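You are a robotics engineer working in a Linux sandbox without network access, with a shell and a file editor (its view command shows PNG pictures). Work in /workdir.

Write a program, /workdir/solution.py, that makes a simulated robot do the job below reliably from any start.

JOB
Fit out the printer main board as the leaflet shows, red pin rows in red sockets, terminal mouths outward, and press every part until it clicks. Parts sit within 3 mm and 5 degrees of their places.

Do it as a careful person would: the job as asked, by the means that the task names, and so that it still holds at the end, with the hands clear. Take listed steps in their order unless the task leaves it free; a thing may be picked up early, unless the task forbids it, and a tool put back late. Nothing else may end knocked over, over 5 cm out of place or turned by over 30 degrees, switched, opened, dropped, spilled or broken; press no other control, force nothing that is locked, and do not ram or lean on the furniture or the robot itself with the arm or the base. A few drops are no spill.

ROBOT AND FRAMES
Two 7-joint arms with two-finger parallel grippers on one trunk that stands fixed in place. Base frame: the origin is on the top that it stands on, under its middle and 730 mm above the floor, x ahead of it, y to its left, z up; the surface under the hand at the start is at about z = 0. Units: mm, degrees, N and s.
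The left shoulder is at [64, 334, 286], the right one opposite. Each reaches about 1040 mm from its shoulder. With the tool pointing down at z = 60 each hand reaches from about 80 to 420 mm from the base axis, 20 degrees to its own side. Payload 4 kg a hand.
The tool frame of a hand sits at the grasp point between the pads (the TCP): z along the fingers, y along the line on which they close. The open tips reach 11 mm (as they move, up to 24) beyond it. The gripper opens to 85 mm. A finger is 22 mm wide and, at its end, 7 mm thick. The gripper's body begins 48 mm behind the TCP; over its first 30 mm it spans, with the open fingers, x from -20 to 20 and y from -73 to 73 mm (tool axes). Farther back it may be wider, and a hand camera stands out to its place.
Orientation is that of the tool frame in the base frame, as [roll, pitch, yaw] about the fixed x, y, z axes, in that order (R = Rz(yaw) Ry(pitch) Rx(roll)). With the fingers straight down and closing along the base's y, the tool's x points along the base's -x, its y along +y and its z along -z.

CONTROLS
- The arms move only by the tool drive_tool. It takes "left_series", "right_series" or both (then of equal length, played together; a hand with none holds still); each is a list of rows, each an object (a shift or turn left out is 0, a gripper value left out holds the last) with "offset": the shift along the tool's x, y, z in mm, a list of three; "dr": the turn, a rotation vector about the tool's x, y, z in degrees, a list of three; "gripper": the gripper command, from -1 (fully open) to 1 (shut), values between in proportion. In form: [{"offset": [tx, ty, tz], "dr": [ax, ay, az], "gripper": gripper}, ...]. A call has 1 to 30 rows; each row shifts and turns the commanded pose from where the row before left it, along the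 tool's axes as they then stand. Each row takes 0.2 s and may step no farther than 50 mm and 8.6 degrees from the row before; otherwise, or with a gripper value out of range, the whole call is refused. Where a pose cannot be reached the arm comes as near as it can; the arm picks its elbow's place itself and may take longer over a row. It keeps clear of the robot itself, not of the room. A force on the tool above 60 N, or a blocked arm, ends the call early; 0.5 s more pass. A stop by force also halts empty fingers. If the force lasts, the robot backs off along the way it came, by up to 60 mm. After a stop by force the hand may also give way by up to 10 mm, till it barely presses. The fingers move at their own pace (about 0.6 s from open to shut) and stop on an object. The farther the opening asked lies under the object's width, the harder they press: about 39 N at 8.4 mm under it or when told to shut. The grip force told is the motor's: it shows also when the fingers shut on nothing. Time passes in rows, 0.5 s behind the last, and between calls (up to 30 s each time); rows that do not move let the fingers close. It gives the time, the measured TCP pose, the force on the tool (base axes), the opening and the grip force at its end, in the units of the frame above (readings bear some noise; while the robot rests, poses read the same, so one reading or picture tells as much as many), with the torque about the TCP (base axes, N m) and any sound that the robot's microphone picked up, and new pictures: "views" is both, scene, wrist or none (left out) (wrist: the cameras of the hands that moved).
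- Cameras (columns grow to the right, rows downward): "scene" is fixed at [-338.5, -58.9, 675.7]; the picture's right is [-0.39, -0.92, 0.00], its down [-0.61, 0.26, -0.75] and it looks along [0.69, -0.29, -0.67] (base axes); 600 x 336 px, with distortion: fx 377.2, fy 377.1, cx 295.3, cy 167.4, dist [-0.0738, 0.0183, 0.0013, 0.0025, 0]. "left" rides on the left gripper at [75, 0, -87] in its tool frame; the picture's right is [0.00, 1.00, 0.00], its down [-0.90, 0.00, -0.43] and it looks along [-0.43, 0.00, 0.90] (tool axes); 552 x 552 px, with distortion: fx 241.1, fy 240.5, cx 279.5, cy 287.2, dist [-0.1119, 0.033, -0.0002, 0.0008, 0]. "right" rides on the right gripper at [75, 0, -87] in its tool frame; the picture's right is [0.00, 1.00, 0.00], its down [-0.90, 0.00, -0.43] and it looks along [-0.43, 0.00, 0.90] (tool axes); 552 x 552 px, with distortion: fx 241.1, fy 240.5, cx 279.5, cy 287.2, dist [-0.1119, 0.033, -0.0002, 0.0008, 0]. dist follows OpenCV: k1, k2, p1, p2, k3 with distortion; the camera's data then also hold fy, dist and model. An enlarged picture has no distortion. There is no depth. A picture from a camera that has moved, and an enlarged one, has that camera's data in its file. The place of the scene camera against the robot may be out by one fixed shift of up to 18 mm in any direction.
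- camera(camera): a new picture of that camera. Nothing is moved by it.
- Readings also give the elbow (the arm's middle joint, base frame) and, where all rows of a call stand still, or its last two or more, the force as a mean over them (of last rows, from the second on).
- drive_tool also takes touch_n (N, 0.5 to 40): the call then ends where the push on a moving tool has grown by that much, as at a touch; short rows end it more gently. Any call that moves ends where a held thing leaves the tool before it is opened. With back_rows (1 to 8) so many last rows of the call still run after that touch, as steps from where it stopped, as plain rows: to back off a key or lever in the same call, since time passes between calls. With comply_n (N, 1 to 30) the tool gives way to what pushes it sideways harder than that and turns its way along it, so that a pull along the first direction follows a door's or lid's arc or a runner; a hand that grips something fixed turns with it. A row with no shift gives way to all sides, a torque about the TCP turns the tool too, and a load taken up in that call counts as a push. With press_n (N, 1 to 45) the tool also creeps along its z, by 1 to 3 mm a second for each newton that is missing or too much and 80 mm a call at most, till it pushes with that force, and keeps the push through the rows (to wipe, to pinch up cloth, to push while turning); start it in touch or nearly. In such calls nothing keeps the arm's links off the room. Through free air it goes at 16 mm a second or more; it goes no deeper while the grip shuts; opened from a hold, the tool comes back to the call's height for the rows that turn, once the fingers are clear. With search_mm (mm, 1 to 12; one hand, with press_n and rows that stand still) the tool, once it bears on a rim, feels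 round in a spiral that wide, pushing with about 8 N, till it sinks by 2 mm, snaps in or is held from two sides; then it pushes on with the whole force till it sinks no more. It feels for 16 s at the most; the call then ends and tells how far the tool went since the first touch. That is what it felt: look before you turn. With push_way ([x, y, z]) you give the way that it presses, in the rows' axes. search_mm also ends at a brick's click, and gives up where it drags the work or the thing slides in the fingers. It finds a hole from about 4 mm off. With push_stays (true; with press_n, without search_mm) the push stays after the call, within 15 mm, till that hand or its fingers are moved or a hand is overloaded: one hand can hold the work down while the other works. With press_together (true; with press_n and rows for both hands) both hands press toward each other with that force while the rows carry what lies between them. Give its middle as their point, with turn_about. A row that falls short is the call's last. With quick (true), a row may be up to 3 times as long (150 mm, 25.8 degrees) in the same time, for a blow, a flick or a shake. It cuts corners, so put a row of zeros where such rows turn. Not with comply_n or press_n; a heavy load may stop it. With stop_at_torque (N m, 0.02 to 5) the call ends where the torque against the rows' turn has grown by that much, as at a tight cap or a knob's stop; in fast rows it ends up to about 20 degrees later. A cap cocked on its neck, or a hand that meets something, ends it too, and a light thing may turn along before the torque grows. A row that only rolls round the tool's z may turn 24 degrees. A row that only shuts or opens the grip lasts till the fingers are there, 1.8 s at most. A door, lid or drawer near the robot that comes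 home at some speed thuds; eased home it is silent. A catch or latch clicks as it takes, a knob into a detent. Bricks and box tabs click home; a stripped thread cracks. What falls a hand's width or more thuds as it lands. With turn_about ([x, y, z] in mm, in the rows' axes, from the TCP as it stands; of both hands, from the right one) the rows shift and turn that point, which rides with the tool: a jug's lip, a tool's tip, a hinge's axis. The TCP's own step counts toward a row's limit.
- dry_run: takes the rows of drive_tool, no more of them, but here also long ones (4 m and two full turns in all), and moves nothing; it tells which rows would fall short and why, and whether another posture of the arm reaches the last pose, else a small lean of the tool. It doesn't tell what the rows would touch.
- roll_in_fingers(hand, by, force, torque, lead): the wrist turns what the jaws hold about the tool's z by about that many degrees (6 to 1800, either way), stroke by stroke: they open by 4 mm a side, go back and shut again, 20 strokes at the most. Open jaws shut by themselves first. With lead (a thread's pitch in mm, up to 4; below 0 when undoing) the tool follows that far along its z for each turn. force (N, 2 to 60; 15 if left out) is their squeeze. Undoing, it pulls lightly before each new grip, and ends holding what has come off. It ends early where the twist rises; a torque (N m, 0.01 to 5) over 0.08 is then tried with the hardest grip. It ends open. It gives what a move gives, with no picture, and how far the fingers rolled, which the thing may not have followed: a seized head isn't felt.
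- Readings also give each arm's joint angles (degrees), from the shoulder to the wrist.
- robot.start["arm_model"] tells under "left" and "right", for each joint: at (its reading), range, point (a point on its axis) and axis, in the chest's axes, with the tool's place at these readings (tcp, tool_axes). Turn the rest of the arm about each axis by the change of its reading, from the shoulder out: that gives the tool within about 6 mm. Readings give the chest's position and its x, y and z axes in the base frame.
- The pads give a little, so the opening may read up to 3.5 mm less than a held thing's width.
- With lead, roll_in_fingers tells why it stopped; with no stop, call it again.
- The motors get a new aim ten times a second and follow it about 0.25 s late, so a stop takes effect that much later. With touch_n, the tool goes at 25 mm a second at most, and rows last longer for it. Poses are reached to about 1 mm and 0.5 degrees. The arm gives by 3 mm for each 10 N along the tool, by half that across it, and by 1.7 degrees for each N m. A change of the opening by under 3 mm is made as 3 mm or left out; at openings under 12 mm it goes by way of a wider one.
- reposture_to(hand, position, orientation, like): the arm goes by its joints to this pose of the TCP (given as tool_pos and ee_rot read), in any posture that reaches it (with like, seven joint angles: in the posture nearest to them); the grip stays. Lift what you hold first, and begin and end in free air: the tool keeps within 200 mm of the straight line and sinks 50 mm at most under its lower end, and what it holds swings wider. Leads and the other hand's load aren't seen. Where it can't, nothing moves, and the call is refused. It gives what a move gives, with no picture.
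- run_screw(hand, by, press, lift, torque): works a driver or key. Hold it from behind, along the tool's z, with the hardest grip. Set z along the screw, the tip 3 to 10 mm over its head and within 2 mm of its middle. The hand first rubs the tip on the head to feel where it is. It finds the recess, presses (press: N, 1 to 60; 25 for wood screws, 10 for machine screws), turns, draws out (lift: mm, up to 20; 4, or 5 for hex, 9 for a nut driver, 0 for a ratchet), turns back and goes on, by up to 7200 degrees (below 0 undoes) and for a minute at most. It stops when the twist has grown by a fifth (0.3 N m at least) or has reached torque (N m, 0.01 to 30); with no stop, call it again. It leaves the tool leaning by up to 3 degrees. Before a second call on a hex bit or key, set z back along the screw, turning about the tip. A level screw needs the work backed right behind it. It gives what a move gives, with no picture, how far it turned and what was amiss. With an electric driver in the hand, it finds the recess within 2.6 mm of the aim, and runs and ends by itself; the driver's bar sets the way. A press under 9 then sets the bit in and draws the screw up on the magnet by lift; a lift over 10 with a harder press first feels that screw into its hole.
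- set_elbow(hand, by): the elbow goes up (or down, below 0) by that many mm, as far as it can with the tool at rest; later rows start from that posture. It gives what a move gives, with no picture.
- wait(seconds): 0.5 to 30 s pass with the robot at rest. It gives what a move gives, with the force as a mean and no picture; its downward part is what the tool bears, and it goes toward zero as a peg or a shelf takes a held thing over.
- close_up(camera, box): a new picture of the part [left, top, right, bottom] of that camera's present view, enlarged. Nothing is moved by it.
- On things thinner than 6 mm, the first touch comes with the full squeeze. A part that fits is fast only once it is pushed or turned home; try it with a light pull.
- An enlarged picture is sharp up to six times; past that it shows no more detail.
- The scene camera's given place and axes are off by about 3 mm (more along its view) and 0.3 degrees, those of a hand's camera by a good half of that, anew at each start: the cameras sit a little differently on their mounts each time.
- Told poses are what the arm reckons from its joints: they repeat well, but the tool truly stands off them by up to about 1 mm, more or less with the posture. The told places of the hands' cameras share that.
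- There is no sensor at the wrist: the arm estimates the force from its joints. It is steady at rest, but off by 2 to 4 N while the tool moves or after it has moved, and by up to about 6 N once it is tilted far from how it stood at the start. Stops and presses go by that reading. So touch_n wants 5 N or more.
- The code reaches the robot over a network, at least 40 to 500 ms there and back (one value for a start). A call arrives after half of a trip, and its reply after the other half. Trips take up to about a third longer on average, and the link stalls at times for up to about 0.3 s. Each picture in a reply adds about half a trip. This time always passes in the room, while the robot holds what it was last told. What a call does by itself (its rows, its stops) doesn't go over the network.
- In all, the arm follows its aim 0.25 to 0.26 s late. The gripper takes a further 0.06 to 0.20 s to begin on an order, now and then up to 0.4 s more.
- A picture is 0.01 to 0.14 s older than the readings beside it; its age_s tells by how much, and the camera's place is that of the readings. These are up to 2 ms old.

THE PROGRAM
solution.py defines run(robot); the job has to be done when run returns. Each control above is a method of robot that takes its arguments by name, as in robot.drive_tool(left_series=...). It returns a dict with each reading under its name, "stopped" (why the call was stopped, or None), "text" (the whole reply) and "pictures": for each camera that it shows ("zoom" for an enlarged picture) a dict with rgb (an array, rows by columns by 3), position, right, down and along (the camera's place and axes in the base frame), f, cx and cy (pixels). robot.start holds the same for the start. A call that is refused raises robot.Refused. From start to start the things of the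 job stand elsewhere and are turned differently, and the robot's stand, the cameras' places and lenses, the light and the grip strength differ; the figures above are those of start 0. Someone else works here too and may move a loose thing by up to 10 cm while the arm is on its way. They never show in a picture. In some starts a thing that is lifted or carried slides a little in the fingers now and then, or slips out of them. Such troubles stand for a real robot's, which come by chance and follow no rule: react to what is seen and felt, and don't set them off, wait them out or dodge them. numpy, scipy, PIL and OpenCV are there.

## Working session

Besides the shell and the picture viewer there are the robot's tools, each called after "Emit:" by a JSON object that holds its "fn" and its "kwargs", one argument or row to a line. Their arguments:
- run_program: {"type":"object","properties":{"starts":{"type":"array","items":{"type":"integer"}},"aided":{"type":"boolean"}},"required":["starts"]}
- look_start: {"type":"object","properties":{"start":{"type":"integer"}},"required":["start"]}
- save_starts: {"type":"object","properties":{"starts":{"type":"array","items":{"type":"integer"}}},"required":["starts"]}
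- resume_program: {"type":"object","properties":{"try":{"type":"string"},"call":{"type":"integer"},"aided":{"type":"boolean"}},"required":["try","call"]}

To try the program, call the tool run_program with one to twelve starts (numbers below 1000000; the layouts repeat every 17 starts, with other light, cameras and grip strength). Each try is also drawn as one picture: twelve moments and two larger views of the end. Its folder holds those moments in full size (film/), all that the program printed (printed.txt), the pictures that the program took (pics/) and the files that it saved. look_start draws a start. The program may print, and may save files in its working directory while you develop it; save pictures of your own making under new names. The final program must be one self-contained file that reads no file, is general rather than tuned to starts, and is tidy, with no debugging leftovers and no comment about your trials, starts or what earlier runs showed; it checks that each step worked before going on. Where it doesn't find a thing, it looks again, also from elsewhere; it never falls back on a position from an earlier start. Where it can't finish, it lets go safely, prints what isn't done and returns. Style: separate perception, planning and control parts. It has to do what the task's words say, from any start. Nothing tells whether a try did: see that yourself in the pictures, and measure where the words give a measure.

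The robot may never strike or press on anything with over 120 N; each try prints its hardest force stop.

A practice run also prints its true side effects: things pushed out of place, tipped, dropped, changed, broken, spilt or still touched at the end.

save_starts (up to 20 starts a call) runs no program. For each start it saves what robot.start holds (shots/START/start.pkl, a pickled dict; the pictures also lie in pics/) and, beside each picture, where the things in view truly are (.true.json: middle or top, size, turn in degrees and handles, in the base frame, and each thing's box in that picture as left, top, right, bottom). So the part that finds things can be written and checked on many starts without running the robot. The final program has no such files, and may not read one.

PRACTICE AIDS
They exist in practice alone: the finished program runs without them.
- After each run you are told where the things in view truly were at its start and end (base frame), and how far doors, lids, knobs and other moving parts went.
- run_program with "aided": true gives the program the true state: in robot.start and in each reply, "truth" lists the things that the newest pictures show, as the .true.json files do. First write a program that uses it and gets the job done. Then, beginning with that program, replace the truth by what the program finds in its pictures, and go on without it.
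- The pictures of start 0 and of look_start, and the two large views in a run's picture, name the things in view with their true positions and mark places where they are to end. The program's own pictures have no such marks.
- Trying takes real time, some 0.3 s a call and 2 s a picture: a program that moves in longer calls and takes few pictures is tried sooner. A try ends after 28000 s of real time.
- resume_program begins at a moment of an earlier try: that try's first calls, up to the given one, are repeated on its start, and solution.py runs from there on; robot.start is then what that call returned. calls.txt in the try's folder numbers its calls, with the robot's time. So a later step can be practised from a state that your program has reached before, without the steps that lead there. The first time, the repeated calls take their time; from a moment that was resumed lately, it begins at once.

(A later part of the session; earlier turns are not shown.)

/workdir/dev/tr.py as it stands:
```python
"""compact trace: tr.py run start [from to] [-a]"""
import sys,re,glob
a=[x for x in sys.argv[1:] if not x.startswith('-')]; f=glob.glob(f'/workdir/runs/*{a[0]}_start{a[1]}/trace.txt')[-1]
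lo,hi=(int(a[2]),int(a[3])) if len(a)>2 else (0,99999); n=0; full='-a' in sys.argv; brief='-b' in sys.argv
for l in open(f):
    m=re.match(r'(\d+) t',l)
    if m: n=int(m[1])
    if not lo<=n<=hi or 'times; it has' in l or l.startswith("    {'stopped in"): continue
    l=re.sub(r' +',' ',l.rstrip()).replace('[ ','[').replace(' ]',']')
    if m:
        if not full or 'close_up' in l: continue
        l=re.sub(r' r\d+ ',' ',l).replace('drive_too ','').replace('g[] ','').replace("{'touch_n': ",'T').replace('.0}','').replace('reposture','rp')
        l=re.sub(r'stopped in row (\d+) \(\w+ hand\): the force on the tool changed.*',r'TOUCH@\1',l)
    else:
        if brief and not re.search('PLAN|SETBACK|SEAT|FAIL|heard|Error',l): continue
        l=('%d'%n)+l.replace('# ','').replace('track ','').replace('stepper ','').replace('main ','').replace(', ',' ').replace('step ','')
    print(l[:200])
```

Emit:
{"fn": "run_program", "kwargs": {
  "starts": [11,16,0,1,3,4,5,7,9,12,13,6],
  "aided": true
}}

```text
start 11: the program ran to its end; ended at 595 s after 314 calls; force stops 0; side effects: none; picture: runs/022_start11/film.png
truly, at the start (base frame, mm): printer main board middle [279.0, -194.0, 39.0], turned 133.0 degrees; stepper driver middle [144.0, 36.0, 9.0], turned 67.0 degrees; stepper driver middle [137.0, -27.0, 19.0], turned -58.0 degrees; stepper driver middle [184.0, -115.0, 19.0], turned 0.0 degrees; stepper driver middle [124.0, -134.0, 19.0], turned -46.0 degrees; stepper driver middle [175.0, -44.0, 19.0], turned -124.0 degrees; radio module middle [165.0, -279.0, 19.0], turned 30.0 degrees; board fuse middle [204.0, -256.0, 14.0], turned 31.0 degrees; board fuse middle [207.0, -382.0, 2.0], turned -158.0 degrees; terminal block middle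 [226.0, -337.0, 19.0], turned -75.0 degrees; terminal block middle [332.0, -293.0, 19.0], turned 30.0 degrees; fan bridge middle [81.0, -180.0, 26.0], turned -45.0 degrees; driver fan middle [233.0, -439.0, 7.0], turned -176.0 degrees; main board leaflet middle [457.0, -101.0, 133.0], turned -45.0 degrees; small work board middle [248.0, -247.0, 11.0], turned -45.0 degrees
truly, at the end (base frame, mm): printer main board middle [279.0, -194.0, 39.0], turned 133.0 degrees; stepper driver middle [144.0, 36.0, 9.0], turned 67.0 degrees; stepper driver middle [137.0, -27.0, 19.0], turned -58.0 degrees; stepper driver middle [184.0, -115.0, 19.0], turned 0.0 degrees; stepper driver middle [124.0, -134.0, 19.0], turned -46.0 degrees; stepper driver middle [175.0, -45.0, 19.0], turned -124.0 degrees; radio module middle [165.0, -279.0, 19.0], turned 30.0 degrees; board fuse middle [383.0, -438.0, 14.0], turned -140.0 degrees; board fuse middle [278.0, -166.0, 33.0], turned 133.0 degrees; terminal block middle [226.0, -337.0, 19.0], turned -75.0 degrees; terminal block middle [332.0, -293.0, 19.0], turned 30.0 degrees; fan bridge middle [81.0, -180.0, 26.0], turned -45.0 degrees; driver fan middle [233.0, -439.0, 7.0], turned -176.0 degrees; main board leaflet middle [457.0, -101.0, 133.0], turned -45.0 degrees
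Not fitted: stepper driver, stepper driver, stepper driver, stepper driver, stepper driver, radio module, red fuse, green terminal, orange terminal, fan bridge, fan.
layout 11 calls 314 t 595 cpu 23 real 1851

start 16: the program ran to its end; ended at 664 s after 461 calls; force stops 0; side effects: none; picture: runs/022_start16/film.png
truly, at the start (base frame, mm): printer main board middle [203.0, -421.0, 33.0], turned 134.0 degrees; stepper driver middle [178.0, -31.0, 19.0], turned -152.0 degrees; stepper driver middle [105.0, -57.0, 19.0], turned -8.0 degrees; stepper driver middle [142.0, -74.0, 19.0], turned -147.0 degrees; stepper driver middle [252.0, -126.0, 19.0], turned -34.0 degrees; stepper driver middle [139.0, 45.0, 9.0], turned 112.0 degrees; radio module middle [207.0, -177.0, 19.0], turned -122.0 degrees; board fuse middle [372.0, -324.0, 14.0], turned -54.0 degrees; board fuse middle [334.0, -239.0, 14.0], turned 125.0 degrees; terminal block middle [228.0, -281.0, 19.0], turned 39.0 degrees; terminal block middle [469.0, -299.0, 12.0], turned 32.0 degrees; fan bridge middle [81.0, -180.0, 26.0], turned -45.0 degrees; driver fan middle [302.0, -366.0, 19.0], turned -107.0 degrees; main board leaflet middle [443.0, -95.0, 133.0], turned -45.0 degrees
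truly, at the end (base frame, mm): printer main board middle [203.0, -421.0, 33.0], turned 134.0 degrees; stepper driver middle [178.0, -32.0, 19.0], turned -152.0 degrees; stepper driver middle [105.0, -57.0, 19.0], turned -8.0 degrees; stepper driver middle [142.0, -75.0, 19.0], turned -147.0 degrees; stepper driver middle [251.0, -126.0, 19.0], turned -34.0 degrees; stepper driver middle [139.0, 45.0, 9.0], turned 112.0 degrees; radio module middle [206.0, -177.0, 19.0], turned -122.0 degrees; board fuse middle [411.0, -410.0, 14.0], turned -140.0 degrees; board fuse middle [282.0, -198.0, 14.0], turned -101.0 degrees; terminal block middle [228.0, -281.0, 19.0], turned 39.0 degrees; terminal block middle [469.0, -299.0, 12.0], turned 32.0 degrees; fan bridge middle [81.0, -181.0, 26.0], turned -45.0 degrees; driver fan middle [302.0, -366.0, 19.0], turned -107.0 degrees; main board leaflet middle [443.0, -95.0, 133.0], turned -45.0 degrees
Setback: the yellow fuse is not where it was.
Not fitted: stepper driver, stepper driver, stepper driver, stepper driver, stepper driver, radio module, red fuse, yellow fuse, green terminal, orange terminal, fan bridge, fan.
layout 16 calls 461 t 664 cpu 28 real 2165

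start 0: the program ran to its end; ended at 153 s after 69 calls; force stops 0; side effects: none; picture: runs/022_start0/film.png
truly, at the start (base frame, mm): printer main board middle [263.0, -249.0, 39.0], turned -45.0 degrees; stepper driver middle [228.0, -79.0, 19.0], turned -162.0 degrees; stepper driver middle [211.0, -18.0, 7.0], turned -24.0 degrees; stepper driver middle [209.0, -110.0, 23.0], turned -45.0 degrees; stepper driver middle [35.0, -202.0, 11.0], turned 105.0 degrees; stepper driver middle [169.0, 15.0, 11.0], turned 43.0 degrees; radio module middle [105.0, -28.0, 19.0], turned -9.0 degrees; board fuse middle [205.0, -341.0, 14.0], turned -173.0 degrees; board fuse middle [327.0, -176.0, 14.0], turned 143.0 degrees; terminal block middle [303.0, -386.0, 19.0], turned 43.0 degrees; terminal block middle [339.0, -335.0, 19.0], turned -79.0 degrees; fan bridge middle [81.0, -180.0, 26.0], turned -45.0 degrees; driver fan middle [227.0, -397.0, 15.0], turned -52.0 degrees; main board leaflet middle [470.0, -93.0, 133.0], turned -50.0 degrees; small work board middle [247.0, -247.0, 11.0], turned -45.0 degrees
truly, at the end (base frame, mm): printer main board middle [263.0, -248.0, 39.0], turned -45.0 degrees; stepper driver middle [228.0, -79.0, 19.0], turned -162.0 degrees; stepper driver middle [211.0, -18.0, 7.0], turned -24.0 degrees; stepper driver middle [209.0, -110.0, 23.0], turned -45.0 degrees; stepper driver middle [35.0, -202.0, 11.0], turned 105.0 degrees; stepper driver middle [169.0, 15.0, 11.0], turned 43.0 degrees; radio module middle [105.0, -28.0, 19.0], turned -9.0 degrees; board fuse middle [247.0, -258.0, 33.0], turned -45.0 degrees; board fuse middle [265.0, -277.0, 33.0], turned -45.0 degrees; terminal block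 middle [303.0, -386.0, 19.0], turned 43.0 degrees; terminal block middle [339.0, -335.0, 19.0], turned -79.0 degrees; fan bridge middle [81.0, -180.0, 26.0], turned -45.0 degrees; driver fan middle [227.0, -397.0, 15.0], turned -52.0 degrees; main board leaflet middle [470.0, -93.0, 133.0], turned -50.0 degrees
Not fitted: stepper driver, stepper driver, stepper driver, stepper driver, stepper driver, radio module, green terminal, orange terminal, fan bridge, fan.
layout 0 calls 67 t 153 cpu 6 real 472

start 1: the program ran to its end; ended at 363 s after 174 calls; force stops 0; side effects: none; picture: runs/022_start1/film.png
truly, at the start (base frame, mm): printer main board middle [263.0, -249.0, 39.0], turned -45.0 degrees; stepper driver middle [160.0, -295.0, 19.0], turned -112.0 degrees; stepper driver middle [90.0, -81.0, 19.0], turned 109.0 degrees; stepper driver middle [183.0, -9.0, 11.0], turned 34.0 degrees; stepper driver middle [288.0, -144.0, 19.0], turned 103.0 degrees; stepper driver middle [234.0, -95.0, 19.0], turned -78.0 degrees; radio module middle [216.0, -134.0, 19.0], turned -135.0 degrees; board fuse middle [445.0, -253.0, 2.0], turned -31.0 degrees; board fuse middle [393.0, -329.0, 14.0], turned -134.0 degrees; terminal block middle [209.0, -350.0, 19.0], turned -18.0 degrees; terminal block middle [352.0, -223.0, 19.0], turned -87.0 degrees; fan bridge middle [81.0, -180.0, 26.0], turned -45.0 degrees; driver fan middle [277.0, -406.0, 19.0], turned -94.0 degrees; main board leaflet middle [420.0, -48.0, 133.0], turned -50.0 degrees; small work board middle [248.0, -247.0, 11.0], turned -45.0 degrees
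truly, at the end (base frame, mm): printer main board middle [263.0, -247.0, 39.0], turned -45.0 degrees; stepper driver middle [160.0, -296.0, 19.0], turned -112.0 degrees; stepper driver middle [183.0, -9.0, 11.0], turned 34.0 degrees; stepper driver middle [288.0, -144.0, 19.0], turned 103.0 degrees; stepper driver middle [234.0, -96.0, 19.0], turned -78.0 degrees; radio module middle [216.0, -134.0, 19.0], turned -135.0 degrees; board fuse middle [246.0, -257.0, 33.0], turned 135.0 degrees; board fuse middle [265.0, -276.0, 33.0], turned -45.0 degrees; terminal block middle [209.0, -350.0, 19.0], turned -18.0 degrees; terminal block middle [352.0, -223.0, 19.0], turned -87.0 degrees; fan bridge middle [81.0, -180.0, 26.0], turned -45.0 degrees; driver fan middle [277.0, -406.0, 19.0], turned -94.0 degrees; main board leaflet middle [420.0, -48.0, 133.0], turned -50.0 degrees
Setback: the right arm did not get to where it should.
Setback: the red fuse did not come along with the finger tips.
Setback: the red fuse did not come along with the finger tips.
Setback: the red fuse did not come along with the finger tips.
Setback: the red fuse did not come along with the finger tips.
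Setback: the red fuse did not come along with the finger tips.
Setback: the right arm did not get to where it should.
Not fitted: stepper driver, stepper driver, stepper driver, stepper driver, stepper driver, radio module, green terminal, orange terminal, fan bridge, fan.
layout 1 calls 171 t 362 cpu 43 real 1191

start 3: the program ran to its end; ended at 308 s after 132 calls; force stops 0; side effects: none; picture: runs/022_start3/film.png
truly, at the start (base frame, mm): printer main board middle [263.0, -249.0, 39.0], turned -45.0 degrees; stepper driver middle [105.0, -8.0, 11.0], turned -99.0 degrees; stepper driver middle [226.0, -107.0, 19.0], turned 160.0 degrees; stepper driver middle [201.0, -36.0, 12.0], turned 55.0 degrees; stepper driver middle [127.0, -89.0, 19.0], turned 147.0 degrees; stepper driver middle [173.0, 8.0, 9.0], turned 20.0 degrees; radio module middle [162.0, -148.0, 19.0], turned -83.0 degrees; board fuse middle [320.0, -186.0, 14.0], turned -50.0 degrees; board fuse middle [232.0, -326.0, 14.0], turned -131.0 degrees; terminal block middle [326.0, -411.0, 19.0], turned 127.0 degrees; terminal block middle [157.0, -374.0, 7.0], turned 90.0 degrees; fan bridge middle [81.0, -180.0, 26.0], turned -45.0 degrees; driver fan middle [232.0, -447.0, 7.0], turned -70.0 degrees; main board leaflet middle [467.0, -137.0, 133.0], turned -42.0 degrees; small work board middle [247.0, -247.0, 11.0], turned -45.0 degrees
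truly, at the end (base frame, mm): printer main board middle [263.0, -248.0, 39.0], turned -45.0 degrees; stepper driver middle [226.0, -107.0, 19.0], turned 160.0 degrees; radio module middle [162.0, -148.0, 19.0], turned -83.0 degrees; board fuse middle [246.0, -258.0, 33.0], turned -45.0 degrees; board fuse middle [265.0, -277.0, 33.0], turned -45.0 degrees; terminal block middle [326.0, -411.0, 19.0], turned 127.0 degrees; terminal block middle [157.0, -374.0, 7.0], turned 90.0 degrees; fan bridge middle [81.0, -180.0, 26.0], turned -45.0 degrees; driver fan middle [232.0, -447.0, 7.0], turned -70.0 degrees
Setback: the yellow fuse is not where it was.
Not fitted: stepper driver, stepper driver, stepper driver, stepper driver, stepper driver, radio module, green terminal, orange terminal, fan bridge, fan.
layout 3 calls 128 t 308 cpu 15 real 830

start 4: the program ran to its end; ended at 524 s after 195 calls; force stops 0; side effects: none; picture: runs/022_start4/film.png
truly, at the start (base frame, mm): printer main board middle [256.0, -239.0, 39.0], turned -46.0 degrees; stepper driver middle [110.0, -28.0, 19.0], turned -165.0 degrees; stepper driver middle [167.0, -50.0, 19.0], turned 5.0 degrees; stepper driver middle [159.0, 48.0, 7.0], turned 102.0 degrees; stepper driver middle [15.0, -179.0, 11.0], turned 80.0 degrees; stepper driver middle [-17.0, -148.0, 12.0], turned -137.0 degrees; radio module middle [106.0, -96.0, 19.0], turned -117.0 degrees; board fuse middle [406.0, -305.0, 14.0], turned -63.0 degrees; board fuse middle [339.0, -319.0, 14.0], turned 60.0 degrees; terminal block middle [250.0, -350.0, 19.0], turned -146.0 degrees; terminal block middle [371.0, -248.0, 19.0], turned -117.0 degrees; fan bridge middle [76.0, -168.0, 26.0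], turned -46.0 degrees; driver fan middle [260.0, -435.0, 15.0], turned -32.0 degrees; main board leaflet middle [437.0, -77.0, 133.0], turned -43.0 degrees
truly, at the end (base frame, mm): printer main board middle [256.0, -238.0, 39.0], turned -46.0 degrees; stepper driver middle [110.0, -28.0, 19.0], turned -165.0 degrees; stepper driver middle [168.0, -50.0, 19.0], turned 5.0 degrees; stepper driver middle [159.0, 48.0, 7.0], turned 102.0 degrees; stepper driver middle [15.0, -179.0, 11.0], turned 80.0 degrees; stepper driver middle [-16.0, -150.0, 7.0], turned 23.0 degrees; radio module middle [107.0, -96.0, 19.0], turned -117.0 degrees; board fuse middle [239.0, -248.0, 33.0], turned 134.0 degrees; board fuse middle [258.0, -268.0, 33.0], turned -46.0 degrees; terminal block middle [250.0, -350.0, 19.0], turned -146.0 degrees; terminal block middle [371.0, -248.0, 19.0], turned -117.0 degrees; fan bridge middle [76.0, -168.0, 26.0], turned -46.0 degrees; driver fan middle [260.0, -435.0, 15.0], turned -32.0 degrees; main board leaflet middle [437.0, -77.0, 133.0], turned -43.0 degrees
Setback: the red fuse is not where it was.
Setback: the red fuse is not where it was.
Setback: the red fuse is not where it was.
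Setback: the red fuse is not where it was.
Setback: the red fuse is not where it was.
Setback: the red fuse is not where it was.
Not fitted: stepper driver, stepper driver, stepper driver, stepper driver, stepper driver, radio module, green terminal, orange terminal, fan bridge, fan.
layout 4 calls 193 t 523 cpu 70 real 1625

start 5: the program ran to its end; ended at 130 s after 55 calls; force stops 0; side effects: none; picture: runs/022_start5/film.png
truly, at the start (base frame, mm): printer main board middle [263.0, -249.0, 39.0], turned -45.0 degrees; stepper driver middle [252.0, -122.0, 19.0], turned -102.0 degrees; stepper driver middle [83.0, -265.0, 9.0], turned 127.0 degrees; stepper driver middle [110.0, 19.0, 9.0], turned 167.0 degrees; stepper driver middle [83.0, -106.0, 19.0], turned 54.0 degrees; stepper driver middle [204.0, -82.0, 19.0], turned -23.0 degrees; radio module middle [180.0, -29.0, 12.0], turned 43.0 degrees; board fuse middle [270.0, -469.0, 2.0], turned -20.0 degrees; board fuse middle [321.0, -404.0, 14.0], turned 86.0 degrees; terminal block middle [428.0, -276.0, 19.0], turned -154.0 degrees; terminal block middle [384.0, -243.0, 19.0], turned -161.0 degrees; fan bridge middle [81.0, -180.0, 26.0], turned -45.0 degrees; driver fan middle [170.0, -369.0, 7.0], turned -87.0 degrees; main board leaflet middle [430.0, -72.0, 133.0], turned -42.0 degrees; small work board middle [248.0, -247.0, 11.0], turned -45.0 degrees
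truly, at the end (base frame, mm): printer main board middle [262.0, -248.0, 39.0], turned -45.0 degrees; stepper driver middle [252.0, -122.0, 19.0], turned -102.0 degrees; stepper driver middle [83.0, -265.0, 9.0], turned 127.0 degrees; stepper driver middle [110.0, 19.0, 9.0], turned 167.0 degrees; stepper driver middle [83.0, -106.0, 19.0], turned 54.0 degrees; stepper driver middle [204.0, -82.0, 19.0], turned -23.0 degrees; radio module middle [180.0, -29.0, 12.0], turned 44.0 degrees; board fuse middle [245.0, -258.0, 33.0], turned -45.0 degrees; board fuse middle [264.0, -277.0, 33.0], turned -45.0 degrees; terminal block middle [428.0, -276.0, 19.0], turned -154.0 degrees; terminal block middle [384.0, -243.0, 19.0], turned -161.0 degrees; fan bridge middle [81.0, -180.0, 26.0], turned -45.0 degrees; driver fan middle [170.0, -369.0, 7.0], turned -87.0 degrees; main board leaflet middle [430.0, -72.0, 133.0], turned -42.0 degrees
Not fitted: stepper driver, stepper driver, stepper driver, stepper driver, stepper driver, radio module, green terminal, orange terminal, fan bridge, fan.
layout 5 calls 53 t 130 cpu 6 real 393

start 7: the program ran to its end; ended at 230 s after 102 calls; force stops 0; side effects: none; picture: runs/022_start7/film.png
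truly, at the start (base frame, mm): printer main board middle [272.0, -236.0, 39.0], turned -45.0 degrees; stepper driver middle [148.0, -138.0, 19.0], turned 54.0 degrees; stepper driver middle [93.0, -251.0, 9.0], turned -32.0 degrees; stepper driver middle [131.0, 21.0, 11.0], turned -96.0 degrees; stepper driver middle [179.0, -56.0, 19.0], turned -156.0 degrees; radio module middle [241.0, -94.0, 19.0], turned -147.0 degrees; board fuse middle [341.0, -185.0, 14.0], turned -78.0 degrees; board fuse middle [375.0, -346.0, 14.0], turned 115.0 degrees; terminal block middle [165.0, -365.0, 7.0], turned -85.0 degrees; terminal block middle [206.0, -412.0, 7.0], turned 28.0 degrees; fan bridge middle [90.0, -168.0, 26.0], turned -45.0 degrees; driver fan middle [244.0, -354.0, 19.0], turned -25.0 degrees; main board leaflet middle [435.0, -53.0, 133.0], turned -38.0 degrees; small work board middle [256.0, -234.0, 11.0], turned -45.0 degrees
truly, at the end (base frame, mm): printer main board middle [272.0, -235.0, 39.0], turned -45.0 degrees; stepper driver middle [93.0, -251.0, 9.0], turned -32.0 degrees; radio module middle [241.0, -94.0, 19.0], turned -147.0 degrees; board fuse middle [255.0, -245.0, 33.0], turned -45.0 degrees; board fuse middle [274.0, -264.0, 33.0], turned -45.0 degrees; terminal block middle [165.0, -365.0, 7.0], turned -85.0 degrees; terminal block middle [206.0, -412.0, 7.0], turned 28.0 degrees; fan bridge middle [90.0, -168.0, 26.0], turned -45.0 degrees; driver fan middle [244.0, -354.0, 19.0], turned -25.0 degrees; main board leaflet middle [435.0, -53.0, 133.0], turned -38.0 degrees
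Setback: there is no room to put the red fuse as it is held.
Not fitted: stepper driver, stepper driver, stepper driver, stepper driver, stepper driver, radio module, green terminal, orange terminal, fan bridge, fan.
layout 7 calls 101 t 230 cpu 14 real 645

start 9: the program ran to its end; ended at 143 s after 73 calls; force stops 0; side effects: none; picture: runs/022_start9/film.png
truly, at the start (base frame, mm): printer main board middle [263.0, -249.0, 39.0], turned -45.0 degrees; stepper driver middle [133.0, -66.0, 19.0], turned 25.0 degrees; stepper driver middle [155.0, -43.0, 19.0], turned 134.0 degrees; stepper driver middle [288.0, -139.0, 19.0], turned -94.0 degrees; stepper driver middle [96.0, -113.0, 19.0], turned 154.0 degrees; stepper driver middle [171.0, 24.0, 7.0], turned 8.0 degrees; radio module middle [163.0, -156.0, 19.0], turned -45.0 degrees; board fuse middle [255.0, -401.0, 14.0], turned -11.0 degrees; board fuse middle [161.0, -356.0, 2.0], turned -98.0 degrees; terminal block middle [448.0, -307.0, 19.0], turned 171.0 degrees; terminal block middle [201.0, -337.0, 19.0], turned -176.0 degrees; fan bridge middle [81.0, -180.0, 26.0], turned -45.0 degrees; driver fan middle [339.0, -368.0, 19.0], turned -131.0 degrees; main board leaflet middle [390.0, -11.0, 133.0], turned -39.0 degrees
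truly, at the end (base frame, mm): printer main board middle [263.0, -248.0, 39.0], turned -45.0 degrees; stepper driver middle [133.0, -66.0, 19.0], turned 25.0 degrees; stepper driver middle [155.0, -43.0, 19.0], turned 134.0 degrees; stepper driver middle [288.0, -139.0, 19.0], turned -94.0 degrees; stepper driver middle [96.0, -113.0, 19.0], turned 154.0 degrees; stepper driver middle [171.0, 24.0, 7.0], turned 8.0 degrees; radio module middle [163.0, -156.0, 19.0], turned -45.0 degrees; board fuse middle [246.0, -257.0, 33.0], turned -45.0 degrees; board fuse middle [265.0, -277.0, 33.0], turned -45.0 degrees; terminal block middle [448.0, -307.0, 19.0], turned 171.0 degrees; terminal block middle [201.0, -337.0, 19.0], turned -176.0 degrees; fan bridge middle [81.0, -180.0, 26.0], turned -45.0 degrees; driver fan middle [339.0, -368.0, 19.0], turned -131.0 degrees; main board leaflet middle [390.0, -11.0, 133.0], turned -39.0 degrees
Not fitted: stepper driver, stepper driver, stepper driver, stepper driver, stepper driver, radio module, green terminal, orange terminal, fan bridge, fan.
layout 9 calls 70 t 143 cpu 6 real 437

start 12: the program ran to its end; ended at 98 s after 51 calls; force stops 0; side effects: none; picture: runs/022_start12/film.png
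truly, at the start (base frame, mm): printer main board middle [263.0, -249.0, 39.0], turned -45.0 degrees; stepper driver middle [136.0, -166.0, 19.0], turned -34.0 degrees; stepper driver middle [148.0, -2.0, 19.0], turned -148.0 degrees; stepper driver middle [243.0, -52.0, 9.0], turned 27.0 degrees; stepper driver middle [33.0, -206.0, 11.0], turned -136.0 degrees; stepper driver middle [131.0, -117.0, 23.0], turned -45.0 degrees; radio module middle [172.0, -71.0, 19.0], turned -168.0 degrees; board fuse middle [267.0, -464.0, 2.0], turned 97.0 degrees; board fuse middle [274.0, -385.0, 14.0], turned 95.0 degrees; terminal block middle [403.0, -271.0, 19.0], turned -60.0 degrees; terminal block middle [171.0, -302.0, 19.0], turned -91.0 degrees; fan bridge middle [81.0, -180.0, 26.0], turned -45.0 degrees; driver fan middle [177.0, -390.0, 7.0], turned 29.0 degrees; main board leaflet middle [464.0, -85.0, 133.0], turned -42.0 degrees; small work board middle [248.0, -247.0, 11.0], turned -45.0 degrees
truly, at the end (base frame, mm): printer main board middle [263.0, -248.0, 39.0], turned -45.0 degrees; stepper driver middle [137.0, -166.0, 19.0], turned -34.0 degrees; stepper driver middle [148.0, -2.0, 19.0], turned -148.0 degrees; stepper driver middle [243.0, -52.0, 9.0], turned 27.0 degrees; stepper driver middle [33.0, -206.0, 11.0], turned -135.0 degrees; stepper driver middle [131.0, -117.0, 23.0], turned -45.0 degrees; radio module middle [172.0, -71.0, 19.0], turned -168.0 degrees; board fuse middle [246.0, -258.0, 33.0], turned -45.0 degrees; board fuse middle [265.0, -277.0, 33.0], turned -45.0 degrees; terminal block middle [403.0, -271.0, 19.0], turned -60.0 degrees; terminal block middle [171.0, -302.0, 19.0], turned -91.0 degrees; fan bridge middle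 [81.0, -180.0, 26.0], turned -45.0 degrees; driver fan middle [177.0, -390.0, 7.0], turned 29.0 degrees; main board leaflet middle [464.0, -85.0, 133.0], turned -42.0 degrees
Not fitted: stepper driver, stepper driver, stepper driver, stepper driver, stepper driver, radio module, green terminal, orange terminal, fan bridge, fan.
layout 12 calls 49 t 98 cpu 5 real 318

start 13: the program ran to its end; ended at 179 s after 89 calls; force stops 0; side effects: none; picture: runs/022_start13/film.png
truly, at the start (base frame, mm): printer main board middle [234.0, -451.0, 33.0], turned -41.0 degrees; stepper driver middle [165.0, 12.0, 11.0], turned 44.0 degrees; stepper driver middle [303.0, -151.0, 19.0], turned 64.0 degrees; stepper driver middle [178.0, -263.0, 19.0], turned -67.0 degrees; stepper driver middle [60.0, -223.0, 11.0], turned 98.0 degrees; radio module middle [215.0, -92.0, 19.0], turned -78.0 degrees; board fuse middle [250.0, -308.0, 14.0], turned -102.0 degrees; board fuse middle [320.0, -243.0, 14.0], turned -39.0 degrees; terminal block middle [368.0, -256.0, 19.0], turned 2.0 degrees; terminal block middle [165.0, -344.0, 7.0], turned -177.0 degrees; fan bridge middle [85.0, -176.0, 26.0], turned -45.0 degrees; driver fan middle [293.0, -370.0, 19.0], turned -145.0 degrees; main board leaflet middle [422.0, -82.0, 133.0], turned -46.0 degrees; small work board middle [251.0, -244.0, 11.0], turned -45.0 degrees
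truly, at the end (base frame, mm): printer main board middle [233.0, -452.0, 33.0], turned -40.0 degrees; stepper driver middle [167.0, 14.0, 7.0], turned -136.0 degrees; stepper driver middle [310.0, -135.0, 11.0], turned 68.0 degrees; stepper driver middle [178.0, -263.0, 19.0], turned -67.0 degrees; stepper driver middle [60.0, -222.0, 11.0], turned 98.0 degrees; radio module middle [215.0, -92.0, 19.0], turned -78.0 degrees; board fuse middle [218.0, -463.0, 26.0], turned -40.0 degrees; board fuse middle [238.0, -480.0, 26.0], turned -40.0 degrees; terminal block middle [368.0, -256.0, 19.0], turned 2.0 degrees; terminal block middle [165.0, -344.0, 7.0], turned -177.0 degrees; fan bridge middle [84.0, -177.0, 26.0], turned -45.0 degrees; driver fan middle [293.0, -370.0, 19.0], turned -145.0 degrees; main board leaflet middle [422.0, -82.0, 133.0], turned -46.0 degrees
Not fitted: stepper driver, stepper driver, stepper driver, stepper driver, stepper driver, radio module, green terminal, orange terminal, fan bridge, fan.
layout 13 calls 88 t 179 cpu 9 real 537

start 6: the program ran to its end; ended at 195 s after 86 calls; force stops 0; side effects: none; picture: runs/022_start6/film.png
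truly, at the start (base frame, mm): printer main board middle [263.0, -249.0, 39.0], turned -45.0 degrees; stepper driver middle [139.0, -290.0, 19.0], turned 81.0 degrees; stepper driver middle [176.0, -67.0, 19.0], turned -75.0 degrees; stepper driver middle [143.0, -147.0, 19.0], turned -57.0 degrees; stepper driver middle [276.0, -131.0, 19.0], turned 54.0 degrees; radio module middle [183.0, -120.0, 19.0], turned -59.0 degrees; board fuse middle [399.0, -353.0, 14.0], turned -160.0 degrees; board fuse middle [343.0, -171.0, 2.0], turned 116.0 degrees; terminal block middle [262.0, -426.0, 14.0], turned 100.0 degrees; terminal block middle [230.0, -356.0, 19.0], turned -29.0 degrees; fan bridge middle [81.0, -180.0, 26.0], turned -45.0 degrees; driver fan middle [357.0, -326.0, 19.0], turned 63.0 degrees; main board leaflet middle [445.0, -79.0, 133.0], turned -49.0 degrees; small work board middle [247.0, -247.0, 11.0], turned -45.0 degrees
truly, at the end (base frame, mm): printer main board middle [263.0, -248.0, 39.0], turned -45.0 degrees; stepper driver middle [139.0, -291.0, 19.0], turned 81.0 degrees; stepper driver middle [176.0, -67.0, 19.0], turned -75.0 degrees; stepper driver middle [143.0, -147.0, 19.0], turned -57.0 degrees; stepper driver middle [276.0, -131.0, 19.0], turned 54.0 degrees; radio module middle [183.0, -120.0, 19.0], turned -59.0 degrees; board fuse middle [246.0, -258.0, 33.0], turned -45.0 degrees; board fuse middle [266.0, -277.0, 33.0], turned -45.0 degrees; terminal block middle [261.0, -427.0, 14.0], turned 99.0 degrees; terminal block middle [230.0, -356.0, 19.0], turned -29.0 degrees; fan bridge middle [81.0, -180.0, 26.0], turned -45.0 degrees; driver fan middle [357.0, -326.0, 19.0], turned 63.0 degrees; main board leaflet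 middle [445.0, -79.0, 133.0], turned -49.0 degrees
Not fitted: stepper driver, stepper driver, stepper driver, stepper driver, stepper driver, radio module, green terminal, orange terminal, fan bridge, fan.
layout 6 calls 84 t 195 cpu 8 real 584
```

```bash
cd /workdir/dev && for s in 11 16; do echo "== $s"; python3 tr.py 022 $s -b | cut -c1-150 | head -60; done
```

```text
== 11
3 PLAN red fuse red fuse t87 l w19 s68 -19>-13 [550 -40] c29.2 [325. -37. 14.] 2s
20 PLAN red fuse red fuse t87 r w19 s82 4>-2 [590 -40] c26.4 [541. -39. 14.] 0s
38 PLAN red fuse red fuse t87 r w19 s82 5>-2 [590 -40] c25.9 [581. -39. 14.] 0s
53 PLAN red fuse red fuse t87 r w19 s82 5>-2 [590 -40] c25.9 [581. -39. 14.] 1s
67 PLAN red fuse red fuse t87 r w19 s82 5>-2 [590 -40] c26.0 [580. -39. 14.] 0s
81 PLAN red fuse red fuse t87 r w19 s82 5>-2 [590 -40] c26.0 [580. -39. 14.] 0s
95 PLAN red fuse red fuse t87 r w19 s82 5>-2 [590 -40] c26.0 [581. -39. 14.] 0s
109 PLAN red fuse red fuse t87 r w19 s82 5>-2 [590 -40] c25.9 [581. -39. 14.] 0s
123 PLAN red fuse red fuse t87 r w19 s82 5>-2 [590 -40] c25.9 [580. -39. 14.] 0s
137 PLAN red fuse red fuse t87 r w19 s82 5>-2 [590 -40] c25.9 [581. -39. 14.] 0s
151 PLAN red fuse red fuse t87 r w19 s82 -5>2 [590 -40] c26.0 [581. -39. 14.] 0s
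165 PLAN red fuse red fuse t87 r w19 s82 5>-2 [590 -40] c26.0 [580. -39. 14.] 0s
181 PLAN red fuse red fuse t87 r w19 s82 5>-2 [590 -40] c25.9 [581. -39. 14.] 0s
196 PLAN red fuse red fuse t87 r w19 s82 5>-2 [590 -40] c25.9 [580. -39. 14.] 0s
210 PLAN red fuse red fuse t87 r w19 s82 5>-2 [590 -40] c25.9 [581. -39. 14.] 0s
224 PLAN red fuse red fuse t87 r w19 s82 5>-2 [590 -40] c25.9 [581. -39. 14.] 0s
240 SEAT red fuse False
240 PLAN yellow fuse yellow fuse t87 l DRAG 25mm 0deg w0 s84 -18>-18 [423 -153] c66.2 [416. -124. 2.] 4s
253 PLAN yellow fuse yellow fuse t86 r w19 s112 -26>-20 [530 -83] c31.2 [416. -148. 2.] 0s
270 PLAN yellow fuse yellow fuse t88 r w19 s98 10>5 [530 -83] c27.4 [522. -80. 14.] 1s
284 PLAN yellow fuse yellow fuse t86 l w19 s23 64>-23 board c14.1 [521. -79. 14.] 0s
305 {'heard': 'snap'}
311 SEAT yellow fuse True
== 16
2 PLAN red fuse red fuse t87 r w19 s82 4>-2 [590 -1] c27.0 [493. 34. 14.] 1s
19 PLAN red fuse red fuse t87 r w19 s82 -5>2 [590 -1] c26.2 [581. 0. 14.] 0s
34 PLAN red fuse red fuse t87 r w19 s82 -5>2 [590 -1] c26.2 [580. -0. 14.] 0s
48 PLAN red fuse red fuse t87 r w19 s82 -5>2 [590 -1] c26.2 [580. 0. 14.] 0s
62 PLAN red fuse red fuse t87 r w19 s82 -5>2 [590 -1] c26.2 [580. 0. 14.] 1s
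76 PLAN red fuse red fuse t87 r w19 s82 -5>2 [590 -1] c26.2 [581. 0. 14.] 0s
90 PLAN red fuse red fuse t87 r w19 s82 -5>2 [590 -1] c26.2 [581. 0. 14.] 1s
104 PLAN red fuse red fuse t87 r w19 s82 -5>2 [590 -1] c26.2 [580. 0. 14.] 1s
118 PLAN red fuse red fuse t87 r w19 s82 -4>2 [590 -1] c26.2 [580. 0. 14.] 1s
132 PLAN red fuse red fuse t87 r w19 s82 -5>2 [590 -1] c26.1 [581. 0. 14.] 0s
146 PLAN red fuse red fuse t87 r w19 s82 -4>2 [590 -1] c26.2 [580. 0. 14.] 0s
160 PLAN red fuse red fuse t87 r w19 s82 -4>2 [590 -1] c26.2 [581. 0. 14.] 0s
174 PLAN red fuse red fuse t87 r w19 s82 -5>2 [590 -1] c26.2 [580. 0. 14.] 0s
188 PLAN red fuse red fuse t87 r w19 s82 -5>2 [590 -1] c26.2 [580. 0. 14.] 0s
202 PLAN red fuse red fuse t87 r w19 s82 -5>2 [590 -1] c26.2 [581. 0. 14.] 0s
216 PLAN red fuse red fuse t87 r w19 s82 -5>2 [590 -1] c26.2 [581. 0. 14.] 0s
230 SEAT red fuse False
230 PLAN yellow fuse yellow fuse t87 l w19 s82 4>-2 [410 62] c26.2 [406. 67. 14.] 1s
238 yellow fuse m 0.23 s 0.00 FAIL [0.0 0.0 0.0] [0.0 0.0 0.0] err [46.95 -48.64 0.17] tilt 87/87 pre [46.95 -48.64 0.17] tilt 87/87
238 SETBACK the yellow fuse is not where it was
248 PLAN yellow fuse yellow fuse t87 l w19 s82 -4>2 [349 65] c26.5 [339. 69. 14.] 0s
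262 PLAN yellow fuse yellow fuse t87 l w19 s82 -4>2 [349 65] c25.9 [341. 60. 14.] 0s
276 PLAN yellow fuse yellow fuse t87 l w19 s82 -5>2 [349 65] c26.0 [341. 60. 14.] 0s
290 PLAN yellow fuse yellow fuse t87 l w19 s82 -5>2 [349 65] c26.0 [341. 59. 14.] 0s
304 PLAN yellow fuse yellow fuse t87 l w19 s82 -4>2 [349 65] c25.9 [341. 60. 14.] 0s
318 PLAN yellow fuse yellow fuse t87 l w19 s82 -4>2 [349 65] c26.0 [340. 60. 14.] 0s
332 PLAN yellow fuse yellow fuse t87 l w19 s82 -5>2 [349 65] c26.0 [341. 60. 14.] 0s
346 PLAN yellow fuse yellow fuse t87 l w19 s82 -4>2 [349 65] c25.9 [341. 60. 14.] 0s
360 PLAN yellow fuse yellow fuse t87 l w19 s82 -4>2 [349 65] c26.0 [340. 59. 14.] 0s
374 PLAN yellow fuse yellow fuse t87 l w19 s82 -4>2 [349 65] c26.0 [341. 59. 14.] 0s
388 PLAN yellow fuse yellow fuse t87 l w19 s82 -4>2 [349 65] c26.0 [340. 59. 14.] 0s
402 PLAN yellow fuse yellow fuse t87 l w19 s82 -4>2 [349 65] c26.0 [340. 59. 14.] 0s
416 PLAN yellow fuse yellow fuse t87 l w19 s82 -4>2 [349 65] c26.0 [341. 59. 14.] 0s
430 PLAN yellow fuse yellow fuse t87 l w19 s82 -4>2 [349 65] c26.0 [341. 59. 14.] 0s
444 PLAN yellow fuse yellow fuse t87 l w19 s82 -4>2 [349 65] c26.0 [340. 59. 14.] 0s
458 SEAT yellow fuse False
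```

```bash
cd /workdir/dev && for s in 1 4 13 7 3; do echo "== $s"; python3 tr.py 022 $s -b | cut -c1-170 | head -50; done
```

```text
== 1
4 PLAN red fuse red fuse t87 r w19 s82 -4>2 [573 28] c25.1 [494. 136. 2.] 1s
22 PLAN red fuse red fuse t87 r w19 s23 65>-23 board c12.7 [581. 21. 14.] 0s
30 SETBACK the right arm did not get to where it should
33 SETBACK the right arm did not get to where it should
40 PLAN red fuse red fuse t87 l DRAG 12mm 40deg w0 s87 -0>-0 [481 6] c65.4 [459. 13. 14.] 4s
52 SETBACK the red fuse did not come along with the finger tips
52 PLAN red fuse red fuse t87 l DRAG 12mm 20deg w0 s87 -0>-0 [478 6] c69.4 [459. 12. 14.] 6s
60 SETBACK the red fuse did not come along with the finger tips
60 PLAN red fuse red fuse t87 l DRAG 12mm 20deg w0 s87 -0>-0 [480 6] c73.1 [460. 11. 14.] 4s
68 SETBACK the red fuse did not come along with the finger tips
68 PLAN red fuse red fuse t87 l DRAG 12mm 20deg w0 s87 -0>-0 [481 5] c77.1 [462. 11. 14.] 6s
76 SETBACK the red fuse did not come along with the finger tips
76 PLAN red fuse red fuse t87 l DRAG 12mm 20deg w0 s87 -0>-0 [482 5] c81.1 [463. 10. 14.] 6s
84 SETBACK the red fuse did not come along with the finger tips
84 PLAN red fuse red fuse t87 r w19 s82 -5>-4 [571 5] c33.9 [464. 10. 14.] 1s
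95 SETBACK the right arm did not get to where it should
98 SETBACK the right arm did not get to where it should
104 PLAN red fuse red fuse t87 r w19 s23 64>-23 board c12.4 [561. 7. 14.] 0s
127 {'heard': 'snap'}
131 SEAT red fuse True
131 PLAN yellow fuse yellow fuse t87 r w19 s82 4>-2 [559 10] c26.2 [510. 45. 14.] 2s
146 PLAN yellow fuse yellow fuse t87 r w19 s23 65>-23 board c14.1 [560. 0. 14.] 0s
164 {'heard': 'snap'}
170 SEAT yellow fuse True
== 4
1 PLAN red fuse red fuse t87 r DRAG 45mm 0deg w0 s87 -0>-0 [494 124] c66.0 [503. 71. 14.] 4s
13 red fuse m 0.07 s 0.02 FAIL [2.5 0.04 2.29] [0.1 -2.4 -0.1] err [21.42 34.66 0.33] tilt 87/87 pre [22.5 37.56 0.17] tilt 87/87
13 SETBACK the red fuse is not where it was
23 PLAN red fuse red fuse t87 r DRAG 25mm 0deg w0 s87 -0>-0 [499 105] c69.2 [503. 72. 14.] 2s
31 red fuse m 0.23 s 0.08 FAIL [1.82 0.03 -0.5] [0.2 -17.2 0.6] err [16.44 19.9 0.14] tilt 86/87 pre [15.19 20.37 0.17] tilt 87/87
31 SETBACK the red fuse is not where it was
41 PLAN red fuse red fuse t87 r DRAG 25mm 20deg w0 s87 -0>-0 [495 105] c73.4 [501. 71. 14.] 3s
49 red fuse m 0.26 s 0.17 FAIL [1.09 0.01 -1.12] [0.1 -12.2 0.7] err [13.19 21.36 0.12] tilt 86/87 pre [11.59 21.43 0.17] tilt 87/87
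49 SETBACK the red fuse is not where it was
59 PLAN red fuse red fuse t87 r DRAG 25mm 0deg w0 s87 -0>-0 [492 101] c77.6 [501. 73. 14.] 2s
67 red fuse m 0.26 s 0.00 FAIL [0.0 0.0 0.0] [0.0 0.0 0.0] err [6.08 14.47 -6.83] tilt 87/88 pre [6.08 14.47 -6.83] tilt 87/88
67 SETBACK the red fuse is not where it was
77 PLAN red fuse red fuse t88 l ROUGH tl0 w6 s76 -12>-12 [498 -38] c35.2 [493. 78. 22.] 1s
95 red fuse m 0.38 s 0.08 FAIL [0.86 -0.61 0.17] [-1.2 -3.9 -0.4] err [1.48 -0.16 -7.23] tilt 85/88 pre [1.73 -0.05 -6.83] tilt 87/88
95 SETBACK the red fuse is not where it was
95 SETBACK the red fuse is not where it was
101 PLAN red fuse red fuse t89 r ROUGH tl0 w20 s89 12>12 [559 1] c34.9 [488. -40. 22.] 1s
118 PLAN red fuse red fuse t86 r w19 s82 -4>2 [546 7] c25.2 [550. -1. 14.] 1s
123 red fuse m 0.40 s 0.12 FAIL [2.38 0.34 -0.9] [1.1 1.0 -0.3] err [1.75 -0.01 -7.04] tilt 85/88 pre [-0.3 -1.75 -6.83] tilt 87/88
123 SETBACK the red fuse is not where it was
140 PLAN red fuse red fuse t89 l w5 s45 44>-45 board c14.0 [550. -0. 22.] 0s
158 {'heard': 'snap'}
162 SEAT red fuse True
162 PLAN yellow fuse yellow fuse t87 r w19 s30 57>-30 board c14.2 [466. 15. 14.] 1s
186 {'heard': 'snap'}
192 SEAT yellow fuse True
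== 13
3 PLAN red fuse red fuse t87 l w19 s82 4>-2 [389 -38] c26.2 [395. -40. 14.] 1s
19 PLAN red fuse red fuse t88 l w19 s38 50>-31 board c15.2 [380. -33. 14.] 0s
39 {'heard': 'snap'}
43 SEAT red fuse True
43 PLAN yellow fuse yellow fuse t87 l w19 s82 4>-2 [390 22] c26.6 [398. 56. 14.] 2s
58 PLAN yellow fuse yellow fuse t88 r w19 s30 58>-23 board c16.0 [380. 27. 14.] 0s
80 {'heard': 'snap'}
86 SEAT yellow fuse True
== 7
3 PLAN red fuse red fuse t87 r w19 s82 -4>2 [583 -9] c25.8 [371. 109. 14.] 2s
16 SETBACK there is no room to put the red fuse as it is held
24 SETBACK there is no room to put the red fuse as it is held
30 PLAN red fuse red fuse t87 r w19 s82 4>-2 [583 -9] c25.8 [371. 109. 14.] 1s
47 PLAN red fuse red fuse t87 l w19 s30 57>-30 board c13.9 [576. -1. 14.] 0s
69 {'heard': 'snap'}
73 SEAT red fuse True
73 PLAN yellow fuse yellow fuse t87 r w19 s38 49>-38 board c16.0 [509. 21. 14.] 1s
94 {'heard': 'snap'}
100 SEAT yellow fuse True
== 3
4 PLAN red fuse red fuse t87 r w19 s90 3>3 [558 10] c26.1 [360. 95. 14.] 1s
22 PLAN red fuse red fuse t87 r w19 s30 57>-30 board c14.1 [562. 0. 14.] 0s
41 {'heard': 'snap'}
45 SEAT red fuse True
45 PLAN yellow fuse yellow fuse t87 l w19 s98 11>11 [458 -70] c33.2 [396. -67. 14.] 1s
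64 PLAN yellow fuse yellow fuse t87 r w19 s23 64>-22 board c13.7 [462. -78. 14.] 1s
72 yellow fuse m 0.17 s 0.00 FAIL [0.0 0.0 0.0] [0.0 0.0 -0.0] err [61.59 -66.39 0.17] tilt 87/87 pre [61.59 -66.39 0.17] tilt 87/87
72 SETBACK the yellow fuse is not where it was
79 PLAN yellow fuse yellow fuse t87 l w19 s90 -3>-3 [415 -72] c26.8 [373. -75. 14.] 1s
97 PLAN yellow fuse yellow fuse t87 r w19 s30 57>-30 board c14.1 [423. -79. 14.] 1s
121 {'heard': 'snap'}
127 SEAT yellow fuse True
```

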